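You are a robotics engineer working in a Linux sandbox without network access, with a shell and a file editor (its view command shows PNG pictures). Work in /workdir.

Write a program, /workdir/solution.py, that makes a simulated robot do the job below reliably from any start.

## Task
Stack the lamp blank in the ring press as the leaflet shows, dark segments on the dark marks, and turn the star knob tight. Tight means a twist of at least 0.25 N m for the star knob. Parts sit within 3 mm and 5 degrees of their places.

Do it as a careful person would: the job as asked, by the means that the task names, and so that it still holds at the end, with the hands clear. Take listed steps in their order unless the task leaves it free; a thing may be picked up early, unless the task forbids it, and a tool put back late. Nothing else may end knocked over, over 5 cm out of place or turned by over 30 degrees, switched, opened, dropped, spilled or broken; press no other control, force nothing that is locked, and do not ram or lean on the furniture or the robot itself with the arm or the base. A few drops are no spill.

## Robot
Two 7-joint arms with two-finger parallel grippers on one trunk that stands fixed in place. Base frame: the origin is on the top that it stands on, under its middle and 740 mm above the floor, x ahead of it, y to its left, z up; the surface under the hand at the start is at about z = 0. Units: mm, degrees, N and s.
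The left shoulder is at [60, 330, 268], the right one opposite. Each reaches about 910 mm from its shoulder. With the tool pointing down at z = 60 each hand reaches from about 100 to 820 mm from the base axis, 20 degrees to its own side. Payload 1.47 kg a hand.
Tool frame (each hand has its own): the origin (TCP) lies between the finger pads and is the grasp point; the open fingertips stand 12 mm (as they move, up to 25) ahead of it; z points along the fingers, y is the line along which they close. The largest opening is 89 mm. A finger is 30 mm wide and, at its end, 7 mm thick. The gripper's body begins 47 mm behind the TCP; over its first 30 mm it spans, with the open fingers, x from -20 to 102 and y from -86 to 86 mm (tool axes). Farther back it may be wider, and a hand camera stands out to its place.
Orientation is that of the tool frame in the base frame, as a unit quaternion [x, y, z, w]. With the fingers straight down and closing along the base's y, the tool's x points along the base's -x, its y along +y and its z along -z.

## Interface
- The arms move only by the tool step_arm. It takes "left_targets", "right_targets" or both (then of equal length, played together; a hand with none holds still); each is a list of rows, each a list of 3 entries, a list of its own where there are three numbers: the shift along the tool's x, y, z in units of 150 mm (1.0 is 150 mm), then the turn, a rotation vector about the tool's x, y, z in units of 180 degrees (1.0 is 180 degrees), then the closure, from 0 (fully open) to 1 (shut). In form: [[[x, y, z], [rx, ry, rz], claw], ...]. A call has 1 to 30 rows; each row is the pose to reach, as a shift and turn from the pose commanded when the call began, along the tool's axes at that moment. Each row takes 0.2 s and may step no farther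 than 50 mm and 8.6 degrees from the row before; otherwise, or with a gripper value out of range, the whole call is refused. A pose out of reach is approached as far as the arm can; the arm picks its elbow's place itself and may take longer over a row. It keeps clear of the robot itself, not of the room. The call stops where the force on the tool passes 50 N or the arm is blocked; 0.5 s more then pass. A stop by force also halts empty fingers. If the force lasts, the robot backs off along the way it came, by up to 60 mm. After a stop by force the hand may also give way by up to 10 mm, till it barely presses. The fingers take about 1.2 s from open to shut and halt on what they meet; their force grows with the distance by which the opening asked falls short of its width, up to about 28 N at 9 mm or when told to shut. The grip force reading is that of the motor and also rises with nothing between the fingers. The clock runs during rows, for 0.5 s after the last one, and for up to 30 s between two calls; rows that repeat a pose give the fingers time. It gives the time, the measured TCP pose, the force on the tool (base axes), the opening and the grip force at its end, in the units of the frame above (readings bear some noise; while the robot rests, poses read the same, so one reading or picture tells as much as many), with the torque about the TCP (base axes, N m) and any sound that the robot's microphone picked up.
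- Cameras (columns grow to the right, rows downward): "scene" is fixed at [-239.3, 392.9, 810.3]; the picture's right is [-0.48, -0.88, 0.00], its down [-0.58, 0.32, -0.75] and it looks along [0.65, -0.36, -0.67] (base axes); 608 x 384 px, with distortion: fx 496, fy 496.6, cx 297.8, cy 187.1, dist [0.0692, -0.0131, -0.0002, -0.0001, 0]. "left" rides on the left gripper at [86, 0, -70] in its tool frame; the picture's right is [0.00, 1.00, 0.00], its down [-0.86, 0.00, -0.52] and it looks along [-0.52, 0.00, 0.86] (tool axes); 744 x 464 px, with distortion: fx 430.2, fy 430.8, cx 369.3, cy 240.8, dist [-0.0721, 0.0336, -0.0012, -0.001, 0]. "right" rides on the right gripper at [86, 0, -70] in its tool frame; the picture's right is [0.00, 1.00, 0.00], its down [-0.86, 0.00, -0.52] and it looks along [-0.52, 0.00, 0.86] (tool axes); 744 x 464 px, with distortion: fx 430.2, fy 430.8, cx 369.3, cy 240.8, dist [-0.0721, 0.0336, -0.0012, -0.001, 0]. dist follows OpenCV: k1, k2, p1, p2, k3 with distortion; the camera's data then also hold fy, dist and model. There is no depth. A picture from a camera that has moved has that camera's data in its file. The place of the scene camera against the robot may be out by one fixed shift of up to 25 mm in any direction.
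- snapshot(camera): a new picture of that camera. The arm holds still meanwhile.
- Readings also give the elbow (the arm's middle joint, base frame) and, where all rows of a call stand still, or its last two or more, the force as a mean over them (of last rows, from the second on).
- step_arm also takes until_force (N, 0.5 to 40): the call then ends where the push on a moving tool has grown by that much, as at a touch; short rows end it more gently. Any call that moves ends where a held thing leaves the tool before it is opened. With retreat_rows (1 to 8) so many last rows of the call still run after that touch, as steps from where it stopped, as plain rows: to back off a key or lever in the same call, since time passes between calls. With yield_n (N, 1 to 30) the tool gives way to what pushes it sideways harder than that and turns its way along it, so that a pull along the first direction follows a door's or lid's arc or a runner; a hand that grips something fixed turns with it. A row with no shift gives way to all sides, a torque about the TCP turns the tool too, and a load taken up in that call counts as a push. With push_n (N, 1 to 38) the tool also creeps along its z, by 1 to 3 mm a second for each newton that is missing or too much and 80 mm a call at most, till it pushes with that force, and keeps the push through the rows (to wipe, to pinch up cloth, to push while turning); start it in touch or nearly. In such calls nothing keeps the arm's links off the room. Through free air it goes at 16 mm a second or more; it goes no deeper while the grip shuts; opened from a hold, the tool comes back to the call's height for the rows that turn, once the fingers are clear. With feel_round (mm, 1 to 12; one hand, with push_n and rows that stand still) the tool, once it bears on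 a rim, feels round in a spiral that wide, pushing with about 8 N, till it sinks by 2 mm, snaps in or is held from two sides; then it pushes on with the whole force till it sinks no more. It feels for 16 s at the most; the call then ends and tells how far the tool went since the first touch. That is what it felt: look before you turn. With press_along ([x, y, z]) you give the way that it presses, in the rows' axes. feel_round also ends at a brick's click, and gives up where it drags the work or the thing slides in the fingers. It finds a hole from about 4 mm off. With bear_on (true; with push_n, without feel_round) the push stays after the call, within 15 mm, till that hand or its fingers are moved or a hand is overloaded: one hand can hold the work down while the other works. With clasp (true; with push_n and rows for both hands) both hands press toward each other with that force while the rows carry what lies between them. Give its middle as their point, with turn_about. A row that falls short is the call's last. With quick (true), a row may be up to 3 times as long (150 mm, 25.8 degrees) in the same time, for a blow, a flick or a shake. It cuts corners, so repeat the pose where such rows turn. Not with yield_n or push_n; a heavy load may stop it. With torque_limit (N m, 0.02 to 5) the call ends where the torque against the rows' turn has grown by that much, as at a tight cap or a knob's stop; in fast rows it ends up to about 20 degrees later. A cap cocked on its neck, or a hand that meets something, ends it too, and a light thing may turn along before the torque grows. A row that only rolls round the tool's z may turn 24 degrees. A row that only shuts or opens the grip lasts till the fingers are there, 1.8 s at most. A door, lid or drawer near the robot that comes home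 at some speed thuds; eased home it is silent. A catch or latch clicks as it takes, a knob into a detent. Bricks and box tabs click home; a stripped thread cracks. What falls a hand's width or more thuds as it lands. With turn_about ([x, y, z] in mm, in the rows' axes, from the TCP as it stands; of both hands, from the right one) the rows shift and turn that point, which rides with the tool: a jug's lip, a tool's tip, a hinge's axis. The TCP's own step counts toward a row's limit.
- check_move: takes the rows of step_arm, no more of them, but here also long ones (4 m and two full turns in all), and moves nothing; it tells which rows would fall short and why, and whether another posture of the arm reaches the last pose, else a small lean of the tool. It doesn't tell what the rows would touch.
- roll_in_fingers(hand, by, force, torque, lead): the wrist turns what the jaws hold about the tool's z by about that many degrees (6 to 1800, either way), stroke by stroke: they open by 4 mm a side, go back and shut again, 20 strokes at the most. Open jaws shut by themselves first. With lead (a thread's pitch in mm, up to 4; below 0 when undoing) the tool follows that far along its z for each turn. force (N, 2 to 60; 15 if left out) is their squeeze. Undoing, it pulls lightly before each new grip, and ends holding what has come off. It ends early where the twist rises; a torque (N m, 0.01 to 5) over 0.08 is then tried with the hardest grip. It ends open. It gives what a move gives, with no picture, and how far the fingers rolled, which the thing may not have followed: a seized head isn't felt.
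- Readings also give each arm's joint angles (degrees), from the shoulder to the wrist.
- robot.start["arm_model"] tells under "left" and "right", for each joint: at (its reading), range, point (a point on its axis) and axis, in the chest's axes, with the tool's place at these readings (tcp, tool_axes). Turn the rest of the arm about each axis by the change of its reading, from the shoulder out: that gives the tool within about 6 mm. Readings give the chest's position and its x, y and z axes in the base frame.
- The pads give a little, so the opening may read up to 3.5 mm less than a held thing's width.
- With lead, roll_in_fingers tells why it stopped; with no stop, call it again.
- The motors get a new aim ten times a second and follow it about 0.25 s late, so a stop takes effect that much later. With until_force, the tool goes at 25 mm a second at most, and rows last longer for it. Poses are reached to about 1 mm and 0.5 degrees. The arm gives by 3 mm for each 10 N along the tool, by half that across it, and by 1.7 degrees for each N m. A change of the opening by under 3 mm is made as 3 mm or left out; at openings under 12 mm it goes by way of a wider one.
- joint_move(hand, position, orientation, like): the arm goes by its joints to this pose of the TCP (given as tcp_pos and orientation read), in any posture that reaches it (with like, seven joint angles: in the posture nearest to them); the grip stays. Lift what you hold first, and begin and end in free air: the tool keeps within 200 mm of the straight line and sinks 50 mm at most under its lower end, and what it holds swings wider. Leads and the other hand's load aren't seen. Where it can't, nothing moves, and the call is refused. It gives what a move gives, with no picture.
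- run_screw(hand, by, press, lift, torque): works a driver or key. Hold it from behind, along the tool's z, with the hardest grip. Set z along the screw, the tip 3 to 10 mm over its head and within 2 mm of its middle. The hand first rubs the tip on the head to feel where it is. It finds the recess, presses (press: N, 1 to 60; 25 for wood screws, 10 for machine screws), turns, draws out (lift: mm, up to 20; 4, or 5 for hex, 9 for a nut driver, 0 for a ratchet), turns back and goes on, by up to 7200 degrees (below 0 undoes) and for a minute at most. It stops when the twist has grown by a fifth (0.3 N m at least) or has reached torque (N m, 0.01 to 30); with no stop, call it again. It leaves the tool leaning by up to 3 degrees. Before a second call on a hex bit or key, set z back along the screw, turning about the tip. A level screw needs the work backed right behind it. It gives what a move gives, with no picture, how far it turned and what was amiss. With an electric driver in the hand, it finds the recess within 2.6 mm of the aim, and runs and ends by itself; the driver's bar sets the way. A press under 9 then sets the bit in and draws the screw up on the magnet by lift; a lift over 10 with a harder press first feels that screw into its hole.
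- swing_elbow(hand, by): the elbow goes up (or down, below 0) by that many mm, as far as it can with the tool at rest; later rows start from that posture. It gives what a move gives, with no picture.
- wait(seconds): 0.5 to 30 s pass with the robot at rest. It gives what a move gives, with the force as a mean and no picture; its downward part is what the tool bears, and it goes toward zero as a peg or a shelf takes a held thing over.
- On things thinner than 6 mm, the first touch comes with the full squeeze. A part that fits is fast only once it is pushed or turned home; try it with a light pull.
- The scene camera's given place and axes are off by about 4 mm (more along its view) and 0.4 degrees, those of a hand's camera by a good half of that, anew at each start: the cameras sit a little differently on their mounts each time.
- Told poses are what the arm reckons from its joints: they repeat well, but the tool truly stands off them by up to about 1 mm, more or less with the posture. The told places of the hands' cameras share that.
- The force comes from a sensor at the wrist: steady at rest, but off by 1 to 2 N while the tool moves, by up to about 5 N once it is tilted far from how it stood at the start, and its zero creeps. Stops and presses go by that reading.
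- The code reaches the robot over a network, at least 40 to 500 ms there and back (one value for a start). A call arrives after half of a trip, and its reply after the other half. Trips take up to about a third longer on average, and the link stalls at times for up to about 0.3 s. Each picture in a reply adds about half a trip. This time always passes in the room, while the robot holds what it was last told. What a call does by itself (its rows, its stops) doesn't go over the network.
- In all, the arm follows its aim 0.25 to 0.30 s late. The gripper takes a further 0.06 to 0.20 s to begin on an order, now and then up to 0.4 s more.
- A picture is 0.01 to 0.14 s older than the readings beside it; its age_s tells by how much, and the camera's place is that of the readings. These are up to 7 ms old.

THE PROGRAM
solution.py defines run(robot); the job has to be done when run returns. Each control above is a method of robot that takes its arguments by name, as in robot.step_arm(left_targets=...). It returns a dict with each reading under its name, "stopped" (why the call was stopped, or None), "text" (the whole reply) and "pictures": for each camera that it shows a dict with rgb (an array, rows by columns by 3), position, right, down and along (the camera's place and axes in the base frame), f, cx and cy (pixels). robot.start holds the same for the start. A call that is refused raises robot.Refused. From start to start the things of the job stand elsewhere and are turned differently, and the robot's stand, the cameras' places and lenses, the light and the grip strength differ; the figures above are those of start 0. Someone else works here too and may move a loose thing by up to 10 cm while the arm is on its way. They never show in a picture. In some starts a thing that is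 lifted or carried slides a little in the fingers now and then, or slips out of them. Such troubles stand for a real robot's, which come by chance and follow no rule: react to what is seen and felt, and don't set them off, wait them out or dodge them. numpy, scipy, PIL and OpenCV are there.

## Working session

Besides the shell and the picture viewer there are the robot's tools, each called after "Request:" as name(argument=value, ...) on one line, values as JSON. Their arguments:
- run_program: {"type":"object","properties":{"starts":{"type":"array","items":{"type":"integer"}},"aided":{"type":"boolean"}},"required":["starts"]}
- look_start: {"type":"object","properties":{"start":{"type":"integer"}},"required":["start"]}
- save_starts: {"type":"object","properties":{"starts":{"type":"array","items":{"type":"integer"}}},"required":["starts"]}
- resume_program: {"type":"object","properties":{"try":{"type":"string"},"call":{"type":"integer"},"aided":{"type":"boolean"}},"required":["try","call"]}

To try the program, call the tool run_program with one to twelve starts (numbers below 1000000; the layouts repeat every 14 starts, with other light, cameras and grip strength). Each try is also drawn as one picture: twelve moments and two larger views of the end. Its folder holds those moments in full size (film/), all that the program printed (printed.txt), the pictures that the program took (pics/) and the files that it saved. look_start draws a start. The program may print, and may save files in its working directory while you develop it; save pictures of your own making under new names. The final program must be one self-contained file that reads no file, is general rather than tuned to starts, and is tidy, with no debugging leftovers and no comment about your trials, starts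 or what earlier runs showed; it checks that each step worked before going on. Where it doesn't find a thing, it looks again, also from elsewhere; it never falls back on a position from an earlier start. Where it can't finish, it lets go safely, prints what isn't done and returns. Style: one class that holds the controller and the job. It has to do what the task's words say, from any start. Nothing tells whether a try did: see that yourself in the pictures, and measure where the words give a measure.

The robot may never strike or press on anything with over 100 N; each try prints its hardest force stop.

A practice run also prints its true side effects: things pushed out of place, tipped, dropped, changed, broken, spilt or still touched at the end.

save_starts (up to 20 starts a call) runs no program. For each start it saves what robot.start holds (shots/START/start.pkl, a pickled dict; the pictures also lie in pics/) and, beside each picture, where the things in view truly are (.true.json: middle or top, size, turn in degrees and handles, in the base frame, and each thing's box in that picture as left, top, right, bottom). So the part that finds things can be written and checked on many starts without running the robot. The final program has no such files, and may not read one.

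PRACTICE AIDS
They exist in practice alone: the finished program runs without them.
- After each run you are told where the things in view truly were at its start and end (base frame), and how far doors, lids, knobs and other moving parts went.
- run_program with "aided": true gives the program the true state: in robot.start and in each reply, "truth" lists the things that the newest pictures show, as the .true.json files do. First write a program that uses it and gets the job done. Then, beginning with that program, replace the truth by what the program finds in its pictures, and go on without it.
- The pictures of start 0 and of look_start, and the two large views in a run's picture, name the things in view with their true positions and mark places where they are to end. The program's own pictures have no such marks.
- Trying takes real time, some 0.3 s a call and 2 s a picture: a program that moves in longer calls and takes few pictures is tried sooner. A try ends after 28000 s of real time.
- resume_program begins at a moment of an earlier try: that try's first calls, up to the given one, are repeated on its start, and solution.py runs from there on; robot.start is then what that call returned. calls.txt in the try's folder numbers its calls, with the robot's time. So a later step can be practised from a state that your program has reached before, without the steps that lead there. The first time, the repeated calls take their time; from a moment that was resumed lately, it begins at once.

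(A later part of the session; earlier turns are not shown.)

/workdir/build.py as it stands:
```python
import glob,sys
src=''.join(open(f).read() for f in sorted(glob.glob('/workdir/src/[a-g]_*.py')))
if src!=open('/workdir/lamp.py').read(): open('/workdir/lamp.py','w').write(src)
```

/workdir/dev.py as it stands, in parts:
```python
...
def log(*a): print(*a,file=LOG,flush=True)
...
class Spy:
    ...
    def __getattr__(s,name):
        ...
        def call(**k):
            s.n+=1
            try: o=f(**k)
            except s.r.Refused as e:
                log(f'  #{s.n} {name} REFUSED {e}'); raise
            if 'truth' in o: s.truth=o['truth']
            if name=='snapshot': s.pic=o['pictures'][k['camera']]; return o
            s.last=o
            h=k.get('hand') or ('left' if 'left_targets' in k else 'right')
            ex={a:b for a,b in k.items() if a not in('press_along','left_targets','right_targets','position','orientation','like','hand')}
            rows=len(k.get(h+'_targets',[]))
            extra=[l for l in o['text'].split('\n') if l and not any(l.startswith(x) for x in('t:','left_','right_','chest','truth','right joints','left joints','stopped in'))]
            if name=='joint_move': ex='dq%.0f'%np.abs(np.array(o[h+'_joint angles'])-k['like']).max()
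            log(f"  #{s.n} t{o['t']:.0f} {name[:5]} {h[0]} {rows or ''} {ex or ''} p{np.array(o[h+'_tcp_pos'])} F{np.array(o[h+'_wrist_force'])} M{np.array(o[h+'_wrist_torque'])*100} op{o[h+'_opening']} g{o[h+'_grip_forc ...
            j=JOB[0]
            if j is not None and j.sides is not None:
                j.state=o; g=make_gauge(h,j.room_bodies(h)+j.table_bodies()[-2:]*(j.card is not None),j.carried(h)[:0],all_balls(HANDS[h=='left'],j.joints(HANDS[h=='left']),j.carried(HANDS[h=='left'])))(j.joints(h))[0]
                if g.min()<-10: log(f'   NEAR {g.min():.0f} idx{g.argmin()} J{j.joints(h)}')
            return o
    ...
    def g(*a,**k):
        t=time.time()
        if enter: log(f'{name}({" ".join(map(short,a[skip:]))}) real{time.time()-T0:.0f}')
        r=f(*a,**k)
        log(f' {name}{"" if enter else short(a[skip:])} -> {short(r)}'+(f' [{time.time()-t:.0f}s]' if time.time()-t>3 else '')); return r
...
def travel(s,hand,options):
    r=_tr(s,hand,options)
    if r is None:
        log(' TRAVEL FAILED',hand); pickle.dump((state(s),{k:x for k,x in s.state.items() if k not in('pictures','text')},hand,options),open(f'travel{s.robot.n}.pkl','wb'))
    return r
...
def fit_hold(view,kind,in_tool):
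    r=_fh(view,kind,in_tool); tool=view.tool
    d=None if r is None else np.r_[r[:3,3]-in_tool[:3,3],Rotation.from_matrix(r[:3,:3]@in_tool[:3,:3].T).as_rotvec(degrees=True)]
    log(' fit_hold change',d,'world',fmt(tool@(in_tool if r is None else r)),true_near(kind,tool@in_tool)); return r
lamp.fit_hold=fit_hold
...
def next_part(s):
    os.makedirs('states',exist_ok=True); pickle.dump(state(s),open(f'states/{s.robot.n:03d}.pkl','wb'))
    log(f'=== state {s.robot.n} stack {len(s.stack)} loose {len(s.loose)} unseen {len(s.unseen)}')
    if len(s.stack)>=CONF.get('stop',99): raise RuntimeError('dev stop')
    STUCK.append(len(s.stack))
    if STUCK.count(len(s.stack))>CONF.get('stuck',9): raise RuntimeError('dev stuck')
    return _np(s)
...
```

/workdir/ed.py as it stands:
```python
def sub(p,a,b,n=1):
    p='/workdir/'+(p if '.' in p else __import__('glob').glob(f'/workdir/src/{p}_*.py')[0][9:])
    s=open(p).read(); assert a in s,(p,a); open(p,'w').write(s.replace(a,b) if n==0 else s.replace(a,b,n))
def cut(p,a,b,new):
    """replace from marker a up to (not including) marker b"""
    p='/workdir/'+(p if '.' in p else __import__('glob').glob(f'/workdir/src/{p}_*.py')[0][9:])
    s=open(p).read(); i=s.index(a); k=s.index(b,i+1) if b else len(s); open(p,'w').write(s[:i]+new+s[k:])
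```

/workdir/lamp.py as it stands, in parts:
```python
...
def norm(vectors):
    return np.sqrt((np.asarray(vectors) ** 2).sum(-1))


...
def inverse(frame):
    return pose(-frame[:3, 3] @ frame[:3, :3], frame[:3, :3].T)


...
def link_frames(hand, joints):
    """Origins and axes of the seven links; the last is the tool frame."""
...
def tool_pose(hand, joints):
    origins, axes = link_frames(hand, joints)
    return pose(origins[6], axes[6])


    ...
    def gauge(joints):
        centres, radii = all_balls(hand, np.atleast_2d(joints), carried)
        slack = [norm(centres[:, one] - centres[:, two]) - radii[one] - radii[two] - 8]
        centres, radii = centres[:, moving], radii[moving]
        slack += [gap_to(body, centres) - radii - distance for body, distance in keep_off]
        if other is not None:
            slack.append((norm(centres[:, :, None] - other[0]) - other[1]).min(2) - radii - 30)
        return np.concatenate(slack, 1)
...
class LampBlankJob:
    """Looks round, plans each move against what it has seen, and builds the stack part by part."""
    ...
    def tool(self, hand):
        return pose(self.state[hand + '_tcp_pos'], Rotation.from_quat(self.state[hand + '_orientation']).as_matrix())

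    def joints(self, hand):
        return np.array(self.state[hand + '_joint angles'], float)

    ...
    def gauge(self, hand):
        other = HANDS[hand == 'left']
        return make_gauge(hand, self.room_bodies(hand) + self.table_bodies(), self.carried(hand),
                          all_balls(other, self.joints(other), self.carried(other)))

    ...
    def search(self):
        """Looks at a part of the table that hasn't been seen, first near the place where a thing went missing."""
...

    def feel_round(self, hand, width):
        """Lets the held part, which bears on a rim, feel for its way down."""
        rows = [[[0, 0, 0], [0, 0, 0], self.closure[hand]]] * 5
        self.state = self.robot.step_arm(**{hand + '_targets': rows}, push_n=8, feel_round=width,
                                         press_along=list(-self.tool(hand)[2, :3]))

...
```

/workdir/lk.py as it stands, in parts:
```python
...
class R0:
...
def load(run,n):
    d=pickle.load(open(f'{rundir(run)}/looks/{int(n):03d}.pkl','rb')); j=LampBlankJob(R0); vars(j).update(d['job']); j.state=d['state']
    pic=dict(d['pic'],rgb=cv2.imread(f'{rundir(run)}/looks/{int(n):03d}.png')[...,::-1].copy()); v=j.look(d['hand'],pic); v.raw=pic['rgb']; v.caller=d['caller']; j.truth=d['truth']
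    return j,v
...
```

Request:
run_program(starts=[0,2,4,5,7,9], aided=true)

```text
start 0: the program ran to its end; ended at 845 s after 462 calls; force stops 0; side effects: none; picture: runs/024_start0/film.png
truly, at the start (base frame, mm): dark segment middle [429.0, 258.0, 13.0], turned -126.0 degrees; pale segment middle [274.0, 136.0, 13.0], turned 121.0 degrees; dark segment middle [799.0, 140.0, 13.0], turned -124.0 degrees; pale segment middle [174.0, 127.0, 13.0], turned -20.0 degrees; dark segment middle [580.0, 212.0, 13.0], turned 163.0 degrees; pale segment middle [204.0, -31.0, 13.0], turned -32.0 degrees; dark segment middle [847.0, 50.0, 13.0], turned -74.0 degrees; pale segment middle [111.0, -38.0, 13.0], turned -82.0 degrees; shoulder disc middle [640.0, -116.0, 18.0], turned 172.0 degrees; large neck ring middle [481.0, -123.0, 10.0], turned 152.0 degrees; middle neck ring middle [338.0, -114.0, 10.0], turned -173.0 degrees; small neck ring middle [201.0, -125.0, 10.0], turned -23.0 degrees; thick washer middle [121.0, -151.0, 5.0], turned -119.0 degrees; star knob middle [707.0, 82.0, 15.0], turned -15.0 degrees; leaflet middle [420.0, -339.0, 133.0], turned 174.0 degrees
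truly, at the end (base frame, mm): dark segment middle [460.0, 114.0, 31.0], turned -180.0 degrees; dark segment middle [400.0, 55.0, 31.0], turned -90.0 degrees; pale segment middle [418.0, 12.0, 31.0], turned -45.0 degrees; dark segment middle [520.0, 54.0, 31.0], turned 90.0 degrees; pale segment middle [418.0, 97.0, 31.0], turned -135.0 degrees; pale segment middle [503.0, 96.0, 31.0], turned 135.0 degrees; shoulder disc middle [459.0, 55.0, 62.0], turned -144.0 degrees; large neck ring middle [460.0, 55.0, 90.0], turned 151.0 degrees; middle neck ring middle [460.0, 54.0, 110.0], turned 168.0 degrees; small neck ring middle [460.0, 55.0, 130.0], turned 18.0 degrees; thick washer middle [459.0, 55.0, 144.0], turned -83.0 degrees; star knob middle [460.0, 55.0, 164.0], turned 179.0 degrees; leaflet middle [420.0, -339.0, 133.0], turned 174.0 degrees
stack 14 real 729

start 2: the program ran to its end; ended at 368 s after 223 calls; force stops 0; side effects: none; picture: runs/024_start2/film.png
truly, at the start (base frame, mm): dark segment middle [200.0, 302.0, 13.0], turned 84.0 degrees; pale segment middle [92.0, -38.0, 13.0], turned -10.0 degrees; dark segment middle [417.0, 12.0, 13.0], turned 81.0 degrees; pale segment middle [254.0, -121.0, 13.0], turned 141.0 degrees; dark segment middle [479.0, 394.0, 13.0], turned 21.0 degrees; pale segment middle [-97.0, -255.0, 13.0], turned 63.0 degrees; dark segment middle [595.0, 315.0, 13.0], turned -101.0 degrees; pale segment middle [-187.0, -45.0, 13.0], turned -159.0 degrees; shoulder disc middle [482.0, 175.0, 18.0], turned -36.0 degrees; large neck ring middle [55.0, -137.0, 10.0], turned 123.0 degrees; middle neck ring middle [293.0, -36.0, 10.0], turned 37.0 degrees; small neck ring middle [83.0,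 178.0, 10.0], turned 54.0 degrees; thick washer middle [324.0, -109.0, 5.0], turned 69.0 degrees; star knob middle [253.0, 498.0, 15.0], turned 143.0 degrees; leaflet middle [499.0, -210.0, 133.0], turned -141.0 degrees
truly, at the end (base frame, mm): dark segment middle [173.0, 123.0, 31.0], turned -135.0 degrees; pale segment middle [92.0, -38.0, 13.0], turned -10.0 degrees; dark segment middle [258.0, 124.0, 31.0], turned 135.0 degrees; pale segment middle [215.0, 141.0, 31.0], turned 180.0 degrees; dark segment middle [174.0, 39.0, 31.0], turned -46.0 degrees; pale segment middle [275.0, 82.0, 31.0], turned 90.0 degrees; dark segment middle [258.0, 38.0, 31.0], turned 45.0 degrees; pale segment middle [216.0, 21.0, 31.0], turned 0.0 degrees; shoulder disc middle [482.0, 175.0, 18.0], turned -36.0 degrees; large neck ring middle [55.0, -137.0, 10.0], turned 123.0 degrees; middle neck ring middle [293.0, -36.0, 10.0], turned 37.0 degrees; small neck ring middle [83.0, 178.0, 10.0], turned 54.0 degrees; thick washer middle [324.0, -109.0, 5.0], turned 69.0 degrees; star knob middle [253.0, 498.0, 15.0], turned 143.0 degrees; leaflet middle [499.0, -210.0, 133.0], turned -141.0 degrees
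Not done: no grip was found for a pale segment.
stack 7 real 321

start 4: the program ran to its end; ended at 865 s after 471 calls; force stops 0; side effects: none; picture: runs/024_start4/film.png
truly, at the start (base frame, mm): dark segment middle [618.0, 169.0, 13.0], turned -86.0 degrees; pale segment middle [150.0, 244.0, 13.0], turned 84.0 degrees; dark segment middle [388.0, 239.0, 13.0], turned -23.0 degrees; pale segment middle [492.0, -110.0, 13.0], turned 176.0 degrees; dark segment middle [795.0, 225.0, 13.0], turned 9.0 degrees; pale segment middle [184.0, 168.0, 13.0], turned 153.0 degrees; dark segment middle [906.0, 132.0, 13.0], turned 37.0 degrees; pale segment middle [276.0, 108.0, 13.0], turned 48.0 degrees; shoulder disc middle [673.0, -99.0, 18.0], turned -51.0 degrees; large neck ring middle [121.0, -180.0, 10.0], turned -101.0 degrees; middle neck ring middle [243.0, -25.0, 10.0], turned 124.0 degrees; small neck ring middle [103.0, 154.0, 10.0], turned 126.0 degrees; thick washer middle [362.0, -119.0, 5.0], turned -11.0 degrees; star knob middle [834.0, 7.0, 15.0], turned -105.0 degrees; leaflet middle [421.0, -342.0, 133.0], turned 180.0 degrees
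truly, at the end (base frame, mm): dark segment middle [400.0, 55.0, 31.0], turned -90.0 degrees; pale segment middle [418.0, 12.0, 31.0], turned -45.0 degrees; dark segment middle [460.0, -5.0, 31.0], turned 0.0 degrees; pale segment middle [417.0, 96.0, 31.0], turned -135.0 degrees; dark segment middle [460.0, 114.0, 31.0], turned -180.0 degrees; shoulder disc middle [460.0, 54.0, 62.0], turned -69.0 degrees; large neck ring middle [461.0, 55.0, 90.0], turned 138.0 degrees; middle neck ring middle [459.0, 55.0, 110.0], turned 45.0 degrees; small neck ring middle [460.0, 56.0, 130.0], turned 66.0 degrees; thick washer middle [459.0, 55.0, 144.0], turned -11.0 degrees; star knob middle [460.0, 55.0, 164.0], turned -95.0 degrees; leaflet middle [421.0, -342.0, 133.0], turned 180.0 degrees
stack 14 real 732

start 5: the program ran to its end; ended at 866 s after 497 calls; force stops 0; side effects: none; picture: runs/024_start5/film.png
truly, at the start (base frame, mm): dark segment middle [848.0, 115.0, 13.0], turned 171.0 degrees; pale segment middle [192.0, 296.0, 13.0], turned -145.0 degrees; dark segment middle [603.0, 88.0, 13.0], turned -94.0 degrees; pale segment middle [77.0, 132.0, 13.0], turned 118.0 degrees; dark segment middle [722.0, 286.0, 13.0], turned -75.0 degrees; pale segment middle [435.0, 189.0, 13.0], turned 147.0 degrees; dark segment middle [820.0, -9.0, 13.0], turned -136.0 degrees; pale segment middle [280.0, 246.0, 13.0], turned -17.0 degrees; shoulder disc middle [643.0, -77.0, 18.0], turned 173.0 degrees; large neck ring middle [156.0, -142.0, 10.0], turned 59.0 degrees; middle neck ring middle [236.0, 162.0, 10.0], turned 128.0 degrees; small neck ring middle [240.0, 13.0, 10.0], turned -81.0 degrees; thick washer middle [387.0, -145.0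, 5.0], turned -17.0 degrees; star knob middle [717.0, 92.0, 15.0], turned 162.0 degrees; leaflet middle [393.0, -357.0, 133.0], turned -180.0 degrees
truly, at the end (base frame, mm): dark segment middle [470.0, 54.0, 31.0], turned 90.0 degrees; dark segment middle [410.0, -5.0, 31.0], turned 0.0 degrees; pale segment middle [367.0, 13.0, 31.0], turned -45.0 degrees; dark segment middle [350.0, 55.0, 31.0], turned -90.0 degrees; pale segment middle [452.0, 13.0, 31.0], turned 45.0 degrees; dark segment middle [410.0, 115.0, 31.0], turned -180.0 degrees; pale segment middle [453.0, 97.0, 31.0], turned 135.0 degrees; shoulder disc middle [411.0, 55.0, 62.0], turned -149.0 degrees; large neck ring middle [410.0, 54.0, 90.0], turned 54.0 degrees; middle neck ring middle [409.0, 55.0, 110.0], turned -132.0 degrees; small neck ring middle [410.0, 55.0, 130.0], turned -60.0 degrees; thick washer middle [410.0, 56.0, 144.0], turned -57.0 degrees; star knob middle [410.0, 55.0, 164.0], turned -46.0 degrees; leaflet middle [393.0, -357.0, 133.0], turned -180.0 degrees
stack 14 real 843

start 7: the program ran to its end; ended at 723 s after 439 calls; force stops 0; side effects: none; picture: runs/024_start7/film.png
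truly, at the start (base frame, mm): dark segment middle [261.0, -73.0, 13.0], turned -93.0 degrees; pale segment middle [705.0, -105.0, 13.0], turned -110.0 degrees; dark segment middle [190.0, -182.0, 13.0], turned -33.0 degrees; pale segment middle [745.0, -336.0, 13.0], turned -76.0 degrees; dark segment middle [29.0, -227.0, 13.0], turned 7.0 degrees; pale segment middle [621.0, -79.0, 13.0], turned 111.0 degrees; dark segment middle [401.0, -313.0, 13.0], turned 147.0 degrees; pale segment middle [783.0, -83.0, 13.0], turned 76.0 degrees; shoulder disc middle [223.0, 141.0, 18.0], turned -91.0 degrees; large neck ring middle [623.0, 50.0, 10.0], turned -14.0 degrees; middle neck ring middle [380.0, 106.0, 10.0], turned 9.0 degrees; small neck ring middle [784.0, 66.0, 10.0], turned 29.0 degrees; thick washer middle [691.0, -227.0, 5.0], turned 2.0 degrees; star knob middle [135.0, 1.0, 15.0], turned 67.0 degrees; leaflet middle [614.0, 271.0, 133.0], turned 0.0 degrees
truly, at the end (base frame, mm): dark segment middle [441.0, -115.0, 31.0], turned 0.0 degrees; dark segment middle [500.0, -55.0, 31.0], turned 90.0 degrees; pale segment middle [483.0, -97.0, 31.0], turned 45.0 degrees; shoulder disc middle [439.0, -55.0, 62.0], turned -93.0 degrees; large neck ring middle [440.0, -55.0, 90.0], turned 47.0 degrees; middle neck ring middle [440.0, -55.0, 110.0], turned 29.0 degrees; small neck ring middle [440.0, -56.0, 130.0], turned 150.0 degrees; thick washer middle [440.0, -55.0, 144.0], turned 63.0 degrees; star knob middle [440.0, -55.0, 164.0], turned 56.0 degrees; leaflet middle [614.0, 271.0, 133.0], turned 0.0 degrees
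stack 14 real 666

start 9: the program ran to its end; ended at 651 s after 367 calls; force stops 0; side effects: none; picture: runs/024_start9/film.png
truly, at the start (base frame, mm): dark segment middle [852.0, 283.0, 13.0], turned -82.0 degrees; pale segment middle [278.0, -38.0, 13.0], turned -33.0 degrees; dark segment middle [536.0, -166.0, 13.0], turned 133.0 degrees; pale segment middle [439.0, -85.0, 13.0], turned 10.0 degrees; dark segment middle [491.0, 210.0, 13.0], turned -157.0 degrees; pale segment middle [148.0, -116.0, 13.0], turned 134.0 degrees; dark segment middle [727.0, 63.0, 13.0], turned 14.0 degrees; pale segment middle [86.0, 140.0, 13.0], turned -172.0 degrees; shoulder disc middle [705.0, -81.0, 18.0], turned -18.0 degrees; large neck ring middle [413.0, -166.0, 10.0], turned -50.0 degrees; middle neck ring middle [392.0, 191.0, 10.0], turned -48.0 degrees; small neck ring middle [348.0, 288.0, 10.0], turned -6.0 degrees; thick washer middle [177.0, 156.0, 5.0], turned -131.0 degrees; star knob middle [898.0, 86.0, 15.0], turned 79.0 degrees; leaflet middle [438.0, -338.0, 133.0], turned 175.0 degrees
truly, at the end (base frame, mm): dark segment middle [400.0, 54.0, 31.0], turned -90.0 degrees; pale segment middle [417.0, 96.0, 31.0], turned -135.0 degrees; shoulder disc middle [459.0, 55.0, 62.0], turned 66.0 degrees; large neck ring middle [460.0, 55.0, 90.0], turned 12.0 degrees; middle neck ring middle [459.0, 55.0, 110.0], turned -27.0 degrees; small neck ring middle [461.0, 55.0, 130.0], turned 14.0 degrees; thick washer middle [460.0, 54.0, 145.0], turned -31.0 degrees; star knob middle [898.0, 86.0, 15.0], turned 79.0 degrees; leaflet middle [438.0, -338.0, 133.0], turned 175.0 degrees
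Not done: no grip was found for a star knob.
stack 13 real 565
```

```bash
cd /workdir
cat > ev.py <<'EOF'
"""notable events in logs: python3 ev.py 024 [024_start2 ...]"""
import sys,glob,re,numpy as np
for pat in sys.argv[1:]:
  for d in sorted(glob.glob(f'/workdir/runs/{pat}*' if '_' not in pat else f'/workdir/runs/{pat}')):
    out=[]; st='-'; n=0
    for l in open(d+'/log.txt'):
        m=re.match(r'=== state (\d+) stack (\d+)',l)
        if m: st=m[2]
        m=re.match(r'  #(\d+)',l)
        if m: n=m[1]
        e=None
        if l.startswith('search'): e='search'
        elif 'feel_round' in l: e='feel'+(re.search(r'touch: (\[.*?\])',l)[1].replace(' ','') if 'touch: ' in l else '')
        elif re.match(r' (pick|seat_segment|thread_on|screw_on|verify).*-> False',l): e=l.split('[')[0].split()[0]+'-FAIL'
        elif 'TRAVEL FAILED' in l: e='travel-FAIL'
        elif 'REFUSED' in l: e='refused'
        elif l.startswith(' forget'): e='forget:'+l[8:].split('(')[0]
        elif l.startswith('   NEAR'): e='near'+l.split()[1]+l.split()[2]
        elif 'leant' in l or 'blocked' in l: e='LEANT:'+l[l.index(' g'):][7:90].strip()
        elif 'sound' in l or 'thud' in l or 'left the' in l: e='SOUND:'+l[l.index(' g'):][7:110].strip()
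        elif l.startswith(' fit_hold change'):
            if 'None' in l: e='hold?'
            else:
                v=np.array(l[l.index('[')+1:l.index(']')].split(),float)
                if np.linalg.norm(v[:3])>3 or abs(v[4])>1: e='slid(%.0f,%.0f,%.0fdeg)'%(v[0],v[2],v[4])
        elif l.startswith('pick') and 'spotNone' not in l: e='fetch'
        elif l.startswith('  upd') and float(re.search(r' by ([\d.]+)',l)[1])>8: e='moved%s:%s'%(re.search(r' by ([\d.]+)',l)[1],l[6:].split('(')[0])
        elif l.startswith('Traceback'): e='CRASH'
        elif l.startswith('END'): e=l.strip()
        if e and not (out and out[-1].split(' ',1)[1][:4]==e[:4]=='near'): out.append(f's{st}#{n} {e}')
    print(d.split('/')[-1],'; '.join(out)[:1800])
EOF
python3 ev.py 024; grep -h " verify" runs/024*/log.txt | sed 's/ verify\[[a-z]* //; s/ (.*t0.0)\] ->//' | sort | awk '{printf "%s | ", $0} NR%3==0{print ""}' | sed 's/segment//g'
```

```text
024_start0 s2#67 fetch; s3#110 fetch; s6#216 refused; s7#230 fetch; s8#280 slid(-2,3,-1deg); s11#357 feel[1.6,0.1,-41.0]; s13#400 feel[-0.3,-2.1,-3.2]; s13#462 END stack 14 real 729s
024_start2 s4#119 moved20.3:pale segment; s4#119 pick-FAIL; s5#171 forget:pale segment; s5#171 forget:pale segment; s5#171 pick-FAIL; s7#223 END stack 7 real 321s
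024_start4 s0#25 near-13idx133; s3#87 fetch; s13#347 fetch; s13#373 forget:star knob; s13#373 forget:star knob; s13#373 pick-FAIL; s13#373 search; s13#384 forget:star knob; s13#384 forget:star knob; s13#384 pick-FAIL; s13#384 search; s13#409 feel[1.5,-1.0,-3.1]; s13#471 END stack 14 real 732s
024_start5 s0#15 near-16idx133; s2#76 refused; s3#101 refused; s3#102 refused; s7#194 fetch; s7#209 refused; s7#210 refused; s7#211 refused; s7#221 slid(-2,2,0deg); s7#251 refused; s7#252 refused; s7#253 refused; s7#253 travel-FAIL; s7#254 refused; s7#255 refused; s7#256 refused; s8#313 slid(0,3,-0deg); s9#349 feel[-1.1,-0.7,-1.6]; s9#351 feel[0.6,-0.2,-0.6]; s13#497 END stack 14 real 843s
024_start7 s1#49 refused; s1#50 refused; s2#70 forget:dark segment; s3#96 search; s3#103 fetch; s13#343 fetch; s13#375 feel[1.4,-0.3,-2.9]; s13#439 END stack 14 real 666s
024_start9 s3#88 fetch; s3#111 hold?; s3#123 SOUND:STOP stopped in row 5 (left hand): the held thing left the tool; s3#124 pick-FAIL; s3#124 search; s4#166 feel[-0.4,1.6,-1.0]; s10#320 feel[-1.0,1.3,-0.4]; s13#367 END stack 13 real 565s
  #109 look left by verify |   #114 look left by verify |   #118 look left by verify | 
  #133 look left by verify |   #140 look left by verify |   #148 look left by verify | 
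  #150 look right by verify |   #151 look left by verify |   #154 look left by verify | 
  #159 look right by verify |   #169 look left by verify |   #170 look right by verify | 
  #170 look right by verify |   #175 look left by verify |   #181 look right by verify | 
  #191 look right by verify |   #193 look right by verify |   #193 look right by verify | 
  #194 look left by verify |   #199 look left by verify |   #205 look right by verify | 
  #215 look right by verify |   #219 look right by verify |   #222 look left by verify | 
  #226 look left by verify |   #229 look right by verify |   #239 look right by verify | 
  #247 look left by verify |   #253 look right by verify |   #261 look right by verify | 
  #270 look right by verify |   #273 look right by verify |   #278 look right by verify | 
  #281 look right by verify |   #291 look right by verify |   #297 look right by verify | 
  #299 look right by verify |   #300 look right by verify |   #301 look right by verify | 
  #313 look right by verify |   #321 look right by verify |   #322 look right by verify | 
  #324 look left by verify |   #325 look right by verify |   #334 look right by verify | 
  #34 look right by verify |   #342 look right by verify |   #345 look left by verify | 
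  #346 look left by verify |   #355 look left by verify |   #36 look right by verify | 
  #361 look left by verify |   #366 look left by verify |   #37 look left by verify | 
  #376 look left by verify |   #382 look left by verify |   #39 look right by verify | 
  #396 look left by verify |   #40 look left by verify |   #40 look right by verify | 
  #415 look left by verify |   #435 look right by verify |   #460 look left by verify | 
  #469 look right by verify |   #492 look left by verify |   #60 look left by verify | 
  #60 look right by verify |   #62 look left by verify |   #62 look left by verify | 
  #62 look right by verify |   #66 look left by verify |   #86 look left by verify | 
  #86 look left by verify |   #87 look right by verify |   #88 look left by verify | 
  #95 look right by verify | dark  [(-0.1,-0.0,-0.5 y-0.1 t0.5) 0.84 52] | dark  [(-0.1,0.7,-1.3 y0.0 t0.4) 0.89 55] | 
dark  [(-0.2,-0.9,-1.5 y1.1 t0.4) 0.94 58] | dark  [(-0.2,0.2,-1.1 y0.1 t0.5) 0.81 50] | dark  [(-0.2,0.3,-2.3 y0.0 t0.1) 0.94 58] | 
dark  [(-0.3,0.1,-0.9 y-0.0 t0.1) 0.85 53] | dark  [(-0.3,0.3,0.7 y-0.8 t0.2) 0.98 61] | dark  [(-0.4,-0.3,0.5 y0.1 t0.5) 0.97 60] | 
dark  [(-0.6,-0.6,0.7 y-0.3 t0.6) 0.97 60] | dark  [(-0.7,-0.2,0.8 y-0.1 t0.4) 0.98 61] | dark  [(-1.3,-0.5,0.4 y0.2 t0.4) 0.95 59] | 
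dark  [(0.1,-0.4,1.4 y0.5 t0.3) 0.95 59] | dark  [(0.1,0.3,-0.9 y0.3 t0.2) 0.97 60] | dark  [(0.1,0.7,-3.1 y-0.4 t0.2) 0.95 59] | 
dark  [(0.3,0.1,-2.4 y-0.4 t0.1) 0.95 59] | dark  [(0.3,0.3,-2.3 y-0.2 t0.3) 0.98 61] | dark  [(0.3,1.3,-3.0 y0.2 t0.1) 0.89 55] | 
dark  [(0.4,-0.3,0.8 y-0.1 t0.4) 0.90 56] | dark  [(0.4,1.9,-0.8 y-0.1 t0.4) 0.97 60] | dark  [(0.5,-0.5,-1.3 y0.4 t0.3) 0.95 59] | 
dark  [(0.7,0.7,-1.7 y-0.6 t0.2) 0.97 60] | dark  [(1.1,0.6,1.7 y-3.2 t0.2) 0.52 32] | dark  [(1.1,1.1,0.8 y0.0 t0.4) 0.98 61] | 
dark  [(1.5,-0.8,5.3 y-0.2 t0.2) 0.84 52] | large ring [(-0.1,-0.7,0.0 y0.5 t0.1) 1.00 72] | large ring [(-0.1,-1.1,0.8 y-0.6 t0.1) 1.00 72] | 
large ring [(0.0,0.5,0.7 y-1.2 t0.0) 1.00 72] | large ring [(0.5,-0.3,0.8 y1.6 t0.0) 1.00 72] | large ring [(0.7,-0.1,0.5 y0.6 t0.0) 1.00 72] | 
middle ring [(-0.3,1.1,0.4 y0.0 t0.1) 1.00 36] | middle ring [(-0.5,-0.6,-0.2 y0.0 t0.0) 0.97 35] | middle ring [(-0.5,-0.7,1.2 y-0.0 t0.1) 1.00 36] | 
middle ring [(0.0,0.1,0.1 y-0.0 t0.1) 1.00 36] | middle ring [(0.4,0.4,0.5 y0.0 t0.1) 1.00 36] | pale  [(-0.0,-0.4,-1.2 y-0.2 t0.4) 1.00 62] | 
pale  [(-0.0,0.2,-0.9 y-0.3 t0.2) 1.00 62] | pale  [(-0.1,0.4,-1.1 y0.2 t0.2) 1.00 62] | pale  [(-0.2,-0.1,-2.1 y0.3 t0.5) 1.00 62] | 
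pale  [(-0.2,-0.4,-1.6 y-0.5 t0.7) 1.00 62] | pale  [(-0.3,0.3,-1.2 y0.0 t0.4) 1.00 62] | pale  [(-0.4,-0.0,-1.3 y0.4 t0.2) 1.00 62] | 
pale  [(-0.5,-1.2,-2.3 y0.5 t0.0) 1.00 62] | pale  [(-0.5,0.5,-1.0 y-0.3 t0.3) 1.00 62] | pale  [(-0.5,0.8,-1.2 y0.8 t0.6) 1.00 62] | 
pale  [(-0.6,-0.4,-1.0 y-0.2 t0.5) 1.00 62] | pale  [(-0.6,-0.9,-0.9 y0.3 t0.2) 1.00 62] | pale  [(-0.6,0.1,-1.6 y-0.2 t0.3) 1.00 62] | 
pale  [(-0.8,-0.4,-1.2 y-0.3 t0.4) 1.00 62] | pale  [(-0.8,0.5,-1.6 y0.3 t0.2) 0.95 59] | pale  [(-0.9,0.1,-0.9 y0.2 t0.1) 1.00 62] | 
pale  [(-1.0,0.8,-1.3 y-0.5 t0.2) 1.00 62] | pale  [(-1.2,0.9,-1.3 y-0.1 t0.1) 1.00 62] | pale  [(0.1,0.4,-1.7 y-0.3 t0.0) 1.00 62] | 
pale  [(0.2,0.0,-0.8 y0.5 t0.1) 1.00 62] | pale  [(0.3,1.3,-1.6 y-0.0 t0.0) 1.00 62] | pale  [(0.4,0.2,-1.7 y0.4 t0.1) 1.00 62] | 
pale  [(0.6,0.6,-1.3 y0.0 t0.4) 1.00 62] | shoulder disc [(-0.1,0.4,-2.2 y1.5 t0.9) 0.94 151] | shoulder disc [(-0.6,-0.5,-2.2 y-0.6 t0.5) 0.91 141] | 
shoulder disc [(-0.9,-0.2,-2.8 y-1.3 t0.2) 0.92 142] | shoulder disc [(0.2,-0.1,-2.2 y0.5 t0.3) 0.95 165] | shoulder disc [(0.6,0.5,-1.8 y0.9 t0.4) 0.96 161] | 
small ring [(-0.6,-0.8,11.1 y-0.0 t0.2) 1.00 36] | small ring [(-1.4,1.2,9.9 y0.0 t0.2) 0.83 30] | small ring [(-1.6,-1.8,12.6 y-0.0 t0.3) 1.00 36] | 
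small ring [(-1.6,0.3,11.7 y0.0 t0.2) 1.00 36] | small ring [(0.8,1.2,10.6 y-0.0 t0.2) 1.00 36] | star knob [(-0.9,0.4,0.1 y-3.8 t1.5) 0.64 47] | 
star knob [(-1.0,0.5,2.7 y-3.4 t0.3) 0.80 59] | star knob [(0.1,-0.2,0.3 y-5.4 t1.3) 0.76 57] | star knob [(1.4,0.6,1.5 y0.8 t0.5) 0.71 53] | 
washer [(-0.1,-0.1,0.4 y0.0 t0.1) 1.00 36] | washer [(-0.3,0.6,0.9 y0.0 t0.1) 1.00 36] | washer [(0.5,-0.3,1.8 y0.0 t0.1) 1.00 36] | 
washer [(0.5,0.1,-0.0 y0.0 t0.1) 1.00 36] | washer [(0.8,0.7,-0.6 y-0.0 t0.0) 1.00 36] | 
```

View /workdir/runs/024_start0/film.png

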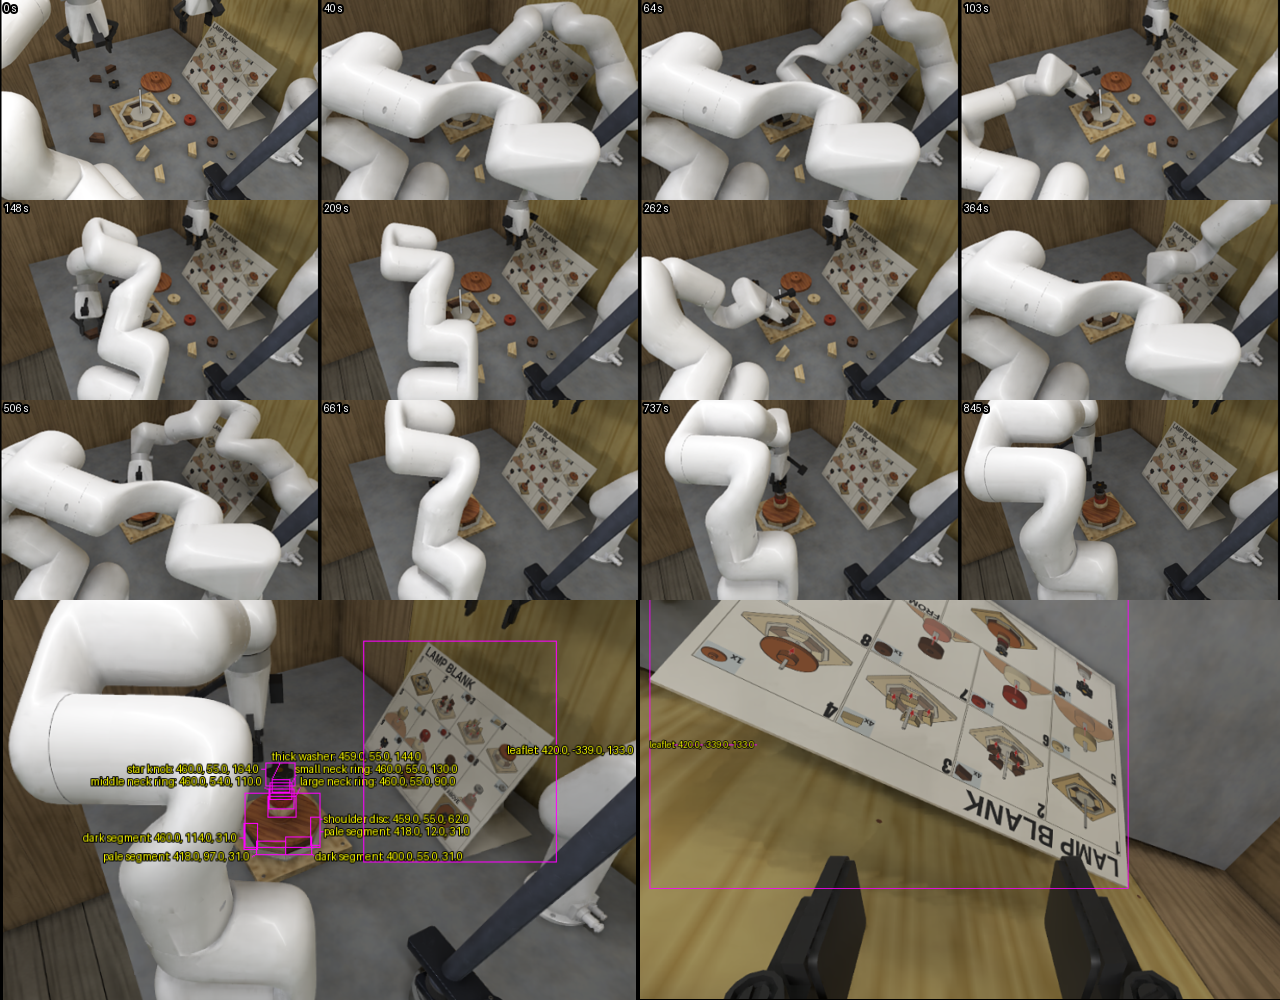

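```bash
cd /workdir && grep -h REFUSED runs/024*/log.txt | cut -c1-330 | sed 's/#[0-9]*//' | sort | uniq -c | sort -rn | head -8; echo; sed -n '/#10[4-9] /,/#131 /p' runs/024_start9/log.txt | cut -c1-190 | head -52; tail -5 runs/024_start0/log.txt | cut -c1-150
```

```text
     15    joint_move REFUSED it found no way there; nothing moved

  #104 t172 step_ l 6  p[833.9 279.   92.3] F[ 0.5  0.  -1. ] M[2. 1. 1.] op61.7 g27.4  
  #105 look left by check_hold
 fit_hold change [ 0.4  0.2  0.6  0.   0.  -0. ] world (851.9,281.4,61.9 y-172.0 t0.4) true [852.0, 282.0, 75.0] yaw-172 tilt0
 pick -> True [18s]
  #106 t175 joint l  dq3 p[817.  271.   89.3] F[ 0.3  0.1 -0.8] M[0. 2. 0.] op61.7 g27.2  
  #107 t177 joint l  dq2 p[701.2 273.9 101.8] F[ 0.3 -0.3 -0.2] M[5. 6. 0.] op61.1 g27.3  
  #108 t179 joint l  dq1 p[590.2 275.9  92.6] F[ 0.  -0.6  0. ] M[ 7.  0. -3.] op61.1 g27.2  
  #109 t181 joint l  dq1 p[528.7 270.2  92.3] F[-0.2 -0.3  0.5] M[ 4. -9. -3.] op61.1 g26.4  
 carry_to[(510.0,270.0,0.0 y0.0 t0.0)] -> (510.0,270.0,0.0 y0.0 t0.0) [7s]
  #110 t182 step_ l 1  p[528.1 269.   75.3] F[-0.5 -0.7  0.6] M[  9. -14.  -7.] op61.1 g26.8  
  #111 look left by check_hold
 fit_hold change None world (509.8,269.2,44.9 y-0.0 t0.1) true [510.0, 268.0, 58.0] yaw5 tilt4
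  #112 t186 step_ l 9 {'until_force': 8.0} p[527.9 269.8  41.7] F[-0.2 -0.5  0.8] M[  8. -12.  -4.] op61.1 g26.5  
  #113 t189 step_ l 13 {'until_force': 4.0} p[529.5 270.2  29.6] F[-0.5 -0.6  1.6] M[ 10. -14.  -5.] op61.1 g25.8 STOP stopped in row 13 (left hand): the force on the tool changed by as much
 touch_down[left (528.4,269.7,30.3 y179.7 t141.9)] -> -0.73 [5s]
  #114 t190 step_ l 1  p[528.7 270.4  29.8] F[-0.1 -0.4  0.7] M[ 5. -7. -5.] op73.6 g0.0  
  #115 t192 step_ l 6  p[528.3 269.6  92.2] F[-0.4 -0.4  0.9] M[  4. -12.  -4.] op73.6 g0.2  
=== state 115 stack 3 loose 11 unseen 309
 plan_transfer[[dark segment(510.0,270.0,0.0 y0.0 t0.0)]] -> plan[left dark segment(510.0,270.0,0.0 y0.0 t0.0) lean36 w30.0 play18 c45 spotNone]
pick(plan[left dark segment(510.0,270.0,0.0 y0.0 t0.0) lean36 w30.0 play18 c45 spotNone]) real168
  #116 t194 step_ l 1  p[528.3 269.9  92. ] F[ 0.1 -0.3  0.9] M[ 3. -6. -3.] op47.5 g0.1  
  #117 t196 joint l  dq1 p[515.1 304.5 112.3] F[ 0.1 -0.7 -0.3] M[11.  4. -3.] op47.5 g0.0  
  #118 t197 joint l  dq1 p[509.9 262.7 101.6] F[ 0.9  0.  -0.3] M[ 3. 10.  8.] op47.5 g0.0  
  #119 look left by pick
  upd small ring(347.1,287.6,0.0 y-0.0 t0.0) by 1.9 true [348.0, 288.0, 10.0] yaw-6 tilt0
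  upd dark segment(511.2,268.0,-0.0 y6.6 t0.0) by 2.3 true [511.0, 269.0, 13.0] yaw6 tilt0
  #120 t199 step_ l 1  p[512.6 261.   78.9] F[ 0.7 -0.2 -0.3] M[ 4. 10.  6.] op47.5 g0.0  
  #121 t201 step_ l 10 {'until_force': 6} p[511.3 259.9  39.1] F[ 0.8 -0.5 -0.1] M[ 7. 10.  6.] op47.5 g0.0  
  #122 t203 step_ l 1  p[511.5 259.8  39.3] F[ 0.4 -0.3 -0.1] M[3. 6. 4.] op30.0 g27.8  
  #123 t205 step_ l 6  p[511.5 260.8  82.9] F[ 0.5 -0.2 -0.3] M[5. 6. 3.] op0.0 g13.7 STOP stopped in row 5 (left hand): the held thing left the tool 
 suspect[[511.5 260.8  82.9] 250] -> None
  #124 t207 step_ l 1  p[511.6 260.6  82.7] F[ 0.6 -0.3 -0.3] M[5. 8. 4.] op59.7 g0.1  
 pick -> False [9s]
=== state 124 stack 3 loose 10 unseen 429
search() real177
  #125 t210 joint l  dq3 p[586.7 270.3 229.1] F[ 0.1 -0.2  0.6] M[4. 3. 0.] op59.7 g0.1  
  #126 look left by search
  upd middle ring(391.4,190.4,0.0 y-0.0 t0.0) by 2.0 true [392.0, 191.0, 10.0] yaw-48 tilt0
  new dark segment(514.5,270.5,-0.0 y12.7 t0.0) true [515.0, 271.0, 13.0] yaw13 tilt0
 search -> None
=== state 126 stack 3 loose 11 unseen 354
 plan_transfer[[dark segment(514.5,270.5,-0.0 y12.7 t0.0)]] -> plan[left dark segment(514.5,270.5,-0.0 y12.7 t0.0) lean36 w30.0 play18 c35 spotNone]
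pick(plan[left dark segment(514.5,270.5,-0.0 y12.7 t0.0) lean36 w30.0 play18 c35 spotNone]) real180
  #127 t212 step_ l 1  p[586.4 270.2 228.6] F[0.1 0.1 0.1] M[-1.  3. -1.] op47.5 g0.1  
  #128 t216 joint l  dq0 p[516.  263.1 101.3] F[ 0.7 -0.2 -0.2] M[ 3. 10.  7.] op47.5 g0.0  
  #129 look left by pick
  upd middle ring(392.3,190.2,0.0 y-0.0 t0.0) by 0.9 true [392.0, 191.0, 10.0] yaw-48 tilt0
  upd dark segment(515.1,270.2,-0.0 y13.5 t0.0) by 0.7 true [515.0, 271.0, 13.0] yaw13 tilt0
  #130 t217 step_ l 1  p[517.1 263.2  78.3] F[ 0.5 -0.3  0. ] M[3. 8. 5.] op47.5 g0.0  
  #131 t220 step_ l 10 {'until_force': 6} p[516.9 263.2  40.2] F[ 0.8 -0.1  0. ] M[ 1. 10.  5.] op47.5 g0.0  
 verify[left star knob (458.8,54.8,149.0 y-39.9 t0.0)] -> [(1.4,0.6,1.5 y0.8 t0.5) 0.71 53]
  #461 t843 step_ l 2  p[455.9  53.9 242.2] F[ 0.1 -0.2  0.4] M[ 2.  3. -2.] op69.3 g0.0  
 put_in -> None [142s]
  #462 t844 joint l  dq1 p[450.5 104.4 274.1] F[-0.1 -0.2  0.6] M[ 4.  0. -3.] op69.3 g0.1  
END stack 14 real 729s
```

```bash
cd /workdir && sed -n '/#24[6-9] /,/#262 /p' runs/024_start5/log.txt | cut -c1-170 | head -24; sed -n '/#73 /,/#79 /p;/#99 /,/#104 /p;/#207 /,/#214 /p' runs/024_start5/log.txt | cut -c1-170;  sed -n '/#47 /,/#53 /p' runs/024_start7/log.txt | cut -c1-170; python3 - <<'EOF'
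from lk import *
st,state,hand,o=pickle.load(open('runs/024_start5/travel253.pkl','rb'))
j=LampBlankJob(R0); vars(j).update(st); j.state=state
print(hand,j.joints('left'),j.joints('right')); print(o.joints[:6],o.cost[:6]); print(j.gauge(hand)(o.joints[:6]).min(1))
EOF
```

```text
  #246 t389 joint r  dq1 p[  29.  -165.6  783.6] F[-0.7 -0.6  1.5] M[ -7. -19. -11.] op30.0 g28.0  
  #247 t392 joint r  dq1 p[ 27.2  32.8 702.4] F[-1.2 -0.2  1.3] M[-13. -13. -12.] op30.0 g27.9  
  #248 t393 joint r  dq1 p[100.3 168.1 561.8] F[-1.5 -0.2  0.9] M[-16.  -6. -23.] op30.0 g27.6  
  #249 t394 joint r  dq2 p[238.9 195.9 423.7] F[-1.4 -0.1  0.6] M[-14.  -5. -23.] op30.0 g28.2  
  #250 t396 joint r  dq2 p[394.9 112.1 342.7] F[-0.9 -0.4  0.2] M[ -3.  -3. -10.] op30.0 g27.5  
  #251 joint_move REFUSED it found no way there; nothing moved
  #252 joint_move REFUSED it found no way there; nothing moved
  #253 joint_move REFUSED it found no way there; nothing moved
 TRAVEL FAILED right
 carry_to[None] -> None [23s]
 put_in -> None [23s]
 carry_to[(90.0,150.0,0.0 y0.0 t0.0)] -> None
 carry_to[(90.0,150.0,0.0 y45.0 t0.0)] -> None
  #254 joint_move REFUSED it found no way there; nothing moved
  #255 joint_move REFUSED it found no way there; nothing moved
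  #256 joint_move REFUSED it found no way there; nothing moved
  #257 t404 joint r  dq3 p[396.  178.7 480.6] F[-0.9 -0.6  0.3] M[-9.  5. -9.] op30.0 g28.1  
  #258 t407 joint r  dq2 p[446.7 173.9 452.9] F[-0.2 -1.   0.1] M[-5.  4.  7.] op30.0 g27.9  
  #259 t409 joint r  dq2 p[408.5 140.1 272.7] F[ 0.  -0.8 -0.1] M[3. 3. 8.] op30.0 g27.8  
  #260 t410 joint r  dq0 p[231.3  37.7 110.8] F[ 0.3 -0.9  0.2] M[11.  8.  6.] op30.0 g27.9  
  #261 t411 joint r  dq1 p[186.2  53.5 100.1] F[ 0.6 -0.9 -0.1] M[11.  9.  4.] op30.0 g28.5  
  #262 t412 joint r  dq2 p[ 83.1 150.3 103. ] F[ 0.1 -0.9 -0.3] M[11.  2.  6.] op30.0 g28.0  
  #73 look left by check_hold
 fit_hold change [ 0.5  0.1 -0.2 -0.  -0.   0. ] world (847.8,114.6,60.7 y81.4 t0.2) true [848.0, 115.0, 73.0] yaw81 tilt0
 pick -> True [14s]
put_in() real113
  #74 t119 joint r  dq7 p[ 477.5 -158.2  273.2] F[0.  0.  0.1] M[-1.  0. -2.] op42.1 g0.1  
  #75 t121 joint r  dq1 p[ 511.4 -328.7  273.1] F[-0.1  0.1  0. ] M[-1. -1. -2.] op42.1 g0.1  
  #76 joint_move REFUSED it found no way there; nothing moved
  #77 t123 joint l  dq0 p[684.2  84.6 116.3] F[ 0.1  0.  -0.2] M[ 1.  6. -2.] op30.0 g28.1  
  #78 t125 joint l  dq1 p[500.3  62.6 137.2] F[ 0.   0.  -0.4] M[-3.  4.  2.] op30.0 g27.8  
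 carry_to[None] -> (470.2,54.8,18.0 y0.0 t0.0) [8s]
  #79 t126 step_ l 2  p[482.5  61.3 102.9] F[ 0.1  0.2 -0.2] M[-3.  5.  1.] op30.0 g27.7  
  #99 t158 joint l  dq1 p[729.4 268.  141.9] F[ 0.   0.1 -0.3] M[-1.  6. -2.] op30.0 g27.7  
  #100 t160 joint l  dq2 p[632.4  83.4 203.5] F[ 0.2  0.2 -0.1] M[ 1. 14. -4.] op30.0 g27.8  
  #101 joint_move REFUSED it found no way there; nothing moved
  #102 joint_move REFUSED it found no way there; nothing moved
  #103 t163 joint l  dq3 p[520.2   4.8 179.9] F[ 0.2 -0.1 -0.4] M[ 1. 11. -3.] op30.0 g27.7  
  #104 t164 joint l  dq2 p[444.3  -4.2 174.8] F[ 0.3 -0.1 -0.1] M[ 2. 12. -1.] op30.0 g27.9  
  #207 t324 joint r  dq4 p[338.9  65.2 111.5] F[-0.2  0.   0.2] M[-2. -3. -2.] op56.7 g27.4  
  #208 t326 joint r  dq2 p[265.6 161.5 102.3] F[-0.6  0.3 -0.2] M[-4. -4. -4.] op56.7 g27.8  
  #209 joint_move REFUSED it found no way there; nothing moved
  #210 joint_move REFUSED it found no way there; nothing moved
  #211 joint_move REFUSED it found no way there; nothing moved
  #212 t333 joint r  dq5 p[372.3 125.7 234.5] F[-0.6 -0.2  0.3] M[-4. -3. -6.] op56.7 g27.3  
  #213 t335 joint r  dq2 p[408.1  31.4 333.1] F[-0.7 -0.3  0.3] M[-6. -1. -9.] op56.7 g27.7  
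  #214 t336 joint r  dq3 p[380.3 -69.2 353. ] F[-0.8  0.   0.3] M[ -9.  -1. -12.] op56.7 g27.5  
  #47 look left by check_hold
 fit_hold change [-0.5  0.1  0.5  0.  -0.  -0. ] world (400.5,-312.6,60.7 y57.2 t0.0) true [401.0, -312.0, 75.0] yaw57 tilt0
 pick -> True [10s]
put_in() real74
  #48 t74 joint l  dq7 p[ 536.2 -289.1  200.5] F[ 2.2 -1.5  0.8] M[ 23.  25. -13.] op30.0 g27.5  
  #49 joint_move REFUSED it found no way there; nothing moved
  #50 joint_move REFUSED it found no way there; nothing moved
  #51 t76 joint l  dq0 p[ 522.  -212.8  171.9] F[ 1.9 -1.   0.4] M[ 17.  20. -19.] op30.0 g28.0  
  #52 t78 joint l  dq1 p[531.2 -48.5 138.6] F[ 1.3 -0.8  0.2] M[ 14.  16. -12.] op30.0 g28.1  
 carry_to[None] -> (500.7,-55.7,18.0 y-0.0 t0.0) [6s]
  #53 t78 step_ l 2  p[512.  -49.2 104.6] F[ 1.  -1.   0.2] M[ 18.  13. -10.] op30.0 g27.8  
right [-28.4  -5.1  -1.4 115.2  -0.4  69.7  35.5] [ -24.3   -8.7   56.8  133.1  -68.7  -33.  -102.5]
[[   1.12    7.09   31.17  129.18   36.89   59.39 -126.  ]
 [  72.86    8.5   -42.63  128.18   45.28   65.07 -132.  ]
 [  98.57   18.34  -71.38  127.     54.17   73.1  -138.  ]
 [  25.28   34.37    1.27   97.24 -143.57  -66.22   51.  ]
 [ 105.51   32.99  -83.18  125.68   64.15   85.01 -144.  ]
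 [  36.03   34.79  -13.38   98.33 -136.04  -69.79   45.  ]] [1.14 1.19 1.97 2.1  4.21 5.92]
[17.71 17.71 17.71 17.71 17.71 17.71]
```

```bash
cd /workdir && python3 - <<'EOF'
from ed import *
sub('dev.py',"                log(f'  #{s.n} {name} REFUSED {e}'); raise","""                log(f'  #{s.n} {name} REFUSED {e}')
                if name=='joint_move':
                    j=JOB[0]; h=k['hand']; line=np.linspace(j.joints(h),k['like'],12); g=j.gauge(h)(line); T=link_frames(h,line)[0][:,6]
                    log('     from',j.joints(h),'to',np.array(k['like']),'p',np.array(k['position']),f'slack {g.min():.0f} idx{g.min(0).argmin()} sink{T[[0,-1],2].min()-T[:,2].min():.0f}')
                raise""")
EOF
grep "=== state" runs/024_start7/log.txt | head -3
cat > s3.py <<'EOF'
_sw=LampBlankJob.swing
def sw(s,hand,joints):
    q0=s.joints(hand); n=robot.n; t=s.state['t']
    r=_sw(s,hand,joints)
    if not r and s.state['t']==t:
        goal=tool_pose(hand,joints); k=dict(hand=hand,position=list(goal[:3,3]),orientation=list(Rotation.from_matrix(goal[:3,:3]).as_quat()))
        move=inverse(s.tool(hand))@goal
        o=robot.r.check_move(**{hand+'_targets':[[list(move[:3,3]/150),list(Rotation.from_matrix(move[:3,:3]).as_rotvec(degrees=True)/180),s.closure[hand]]]}); log(o['text'])
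        for f in (0.2,0.4,0.6,0.8,1.0,1.2):
            log('f',f,_sw(s,hand,q0+(joints-q0)*f),s.joints(hand))
        raise RuntimeError('done')
    return r
LampBlankJob.swing=sw
j.next_part()
EOF
echo '{"state":"/workdir/runs/024_start7/states/038.pkl","script":"/workdir/s3.py"}' > conf.json; ls runs/024_start7/states | head -3
```

```text
=== state 14 stack 0 loose 14 unseen 363
=== state 38 stack 1 loose 13 unseen 363
=== state 63 stack 2 loose 12 unseen 363
014.pkl
038.pkl
063.pkl
```

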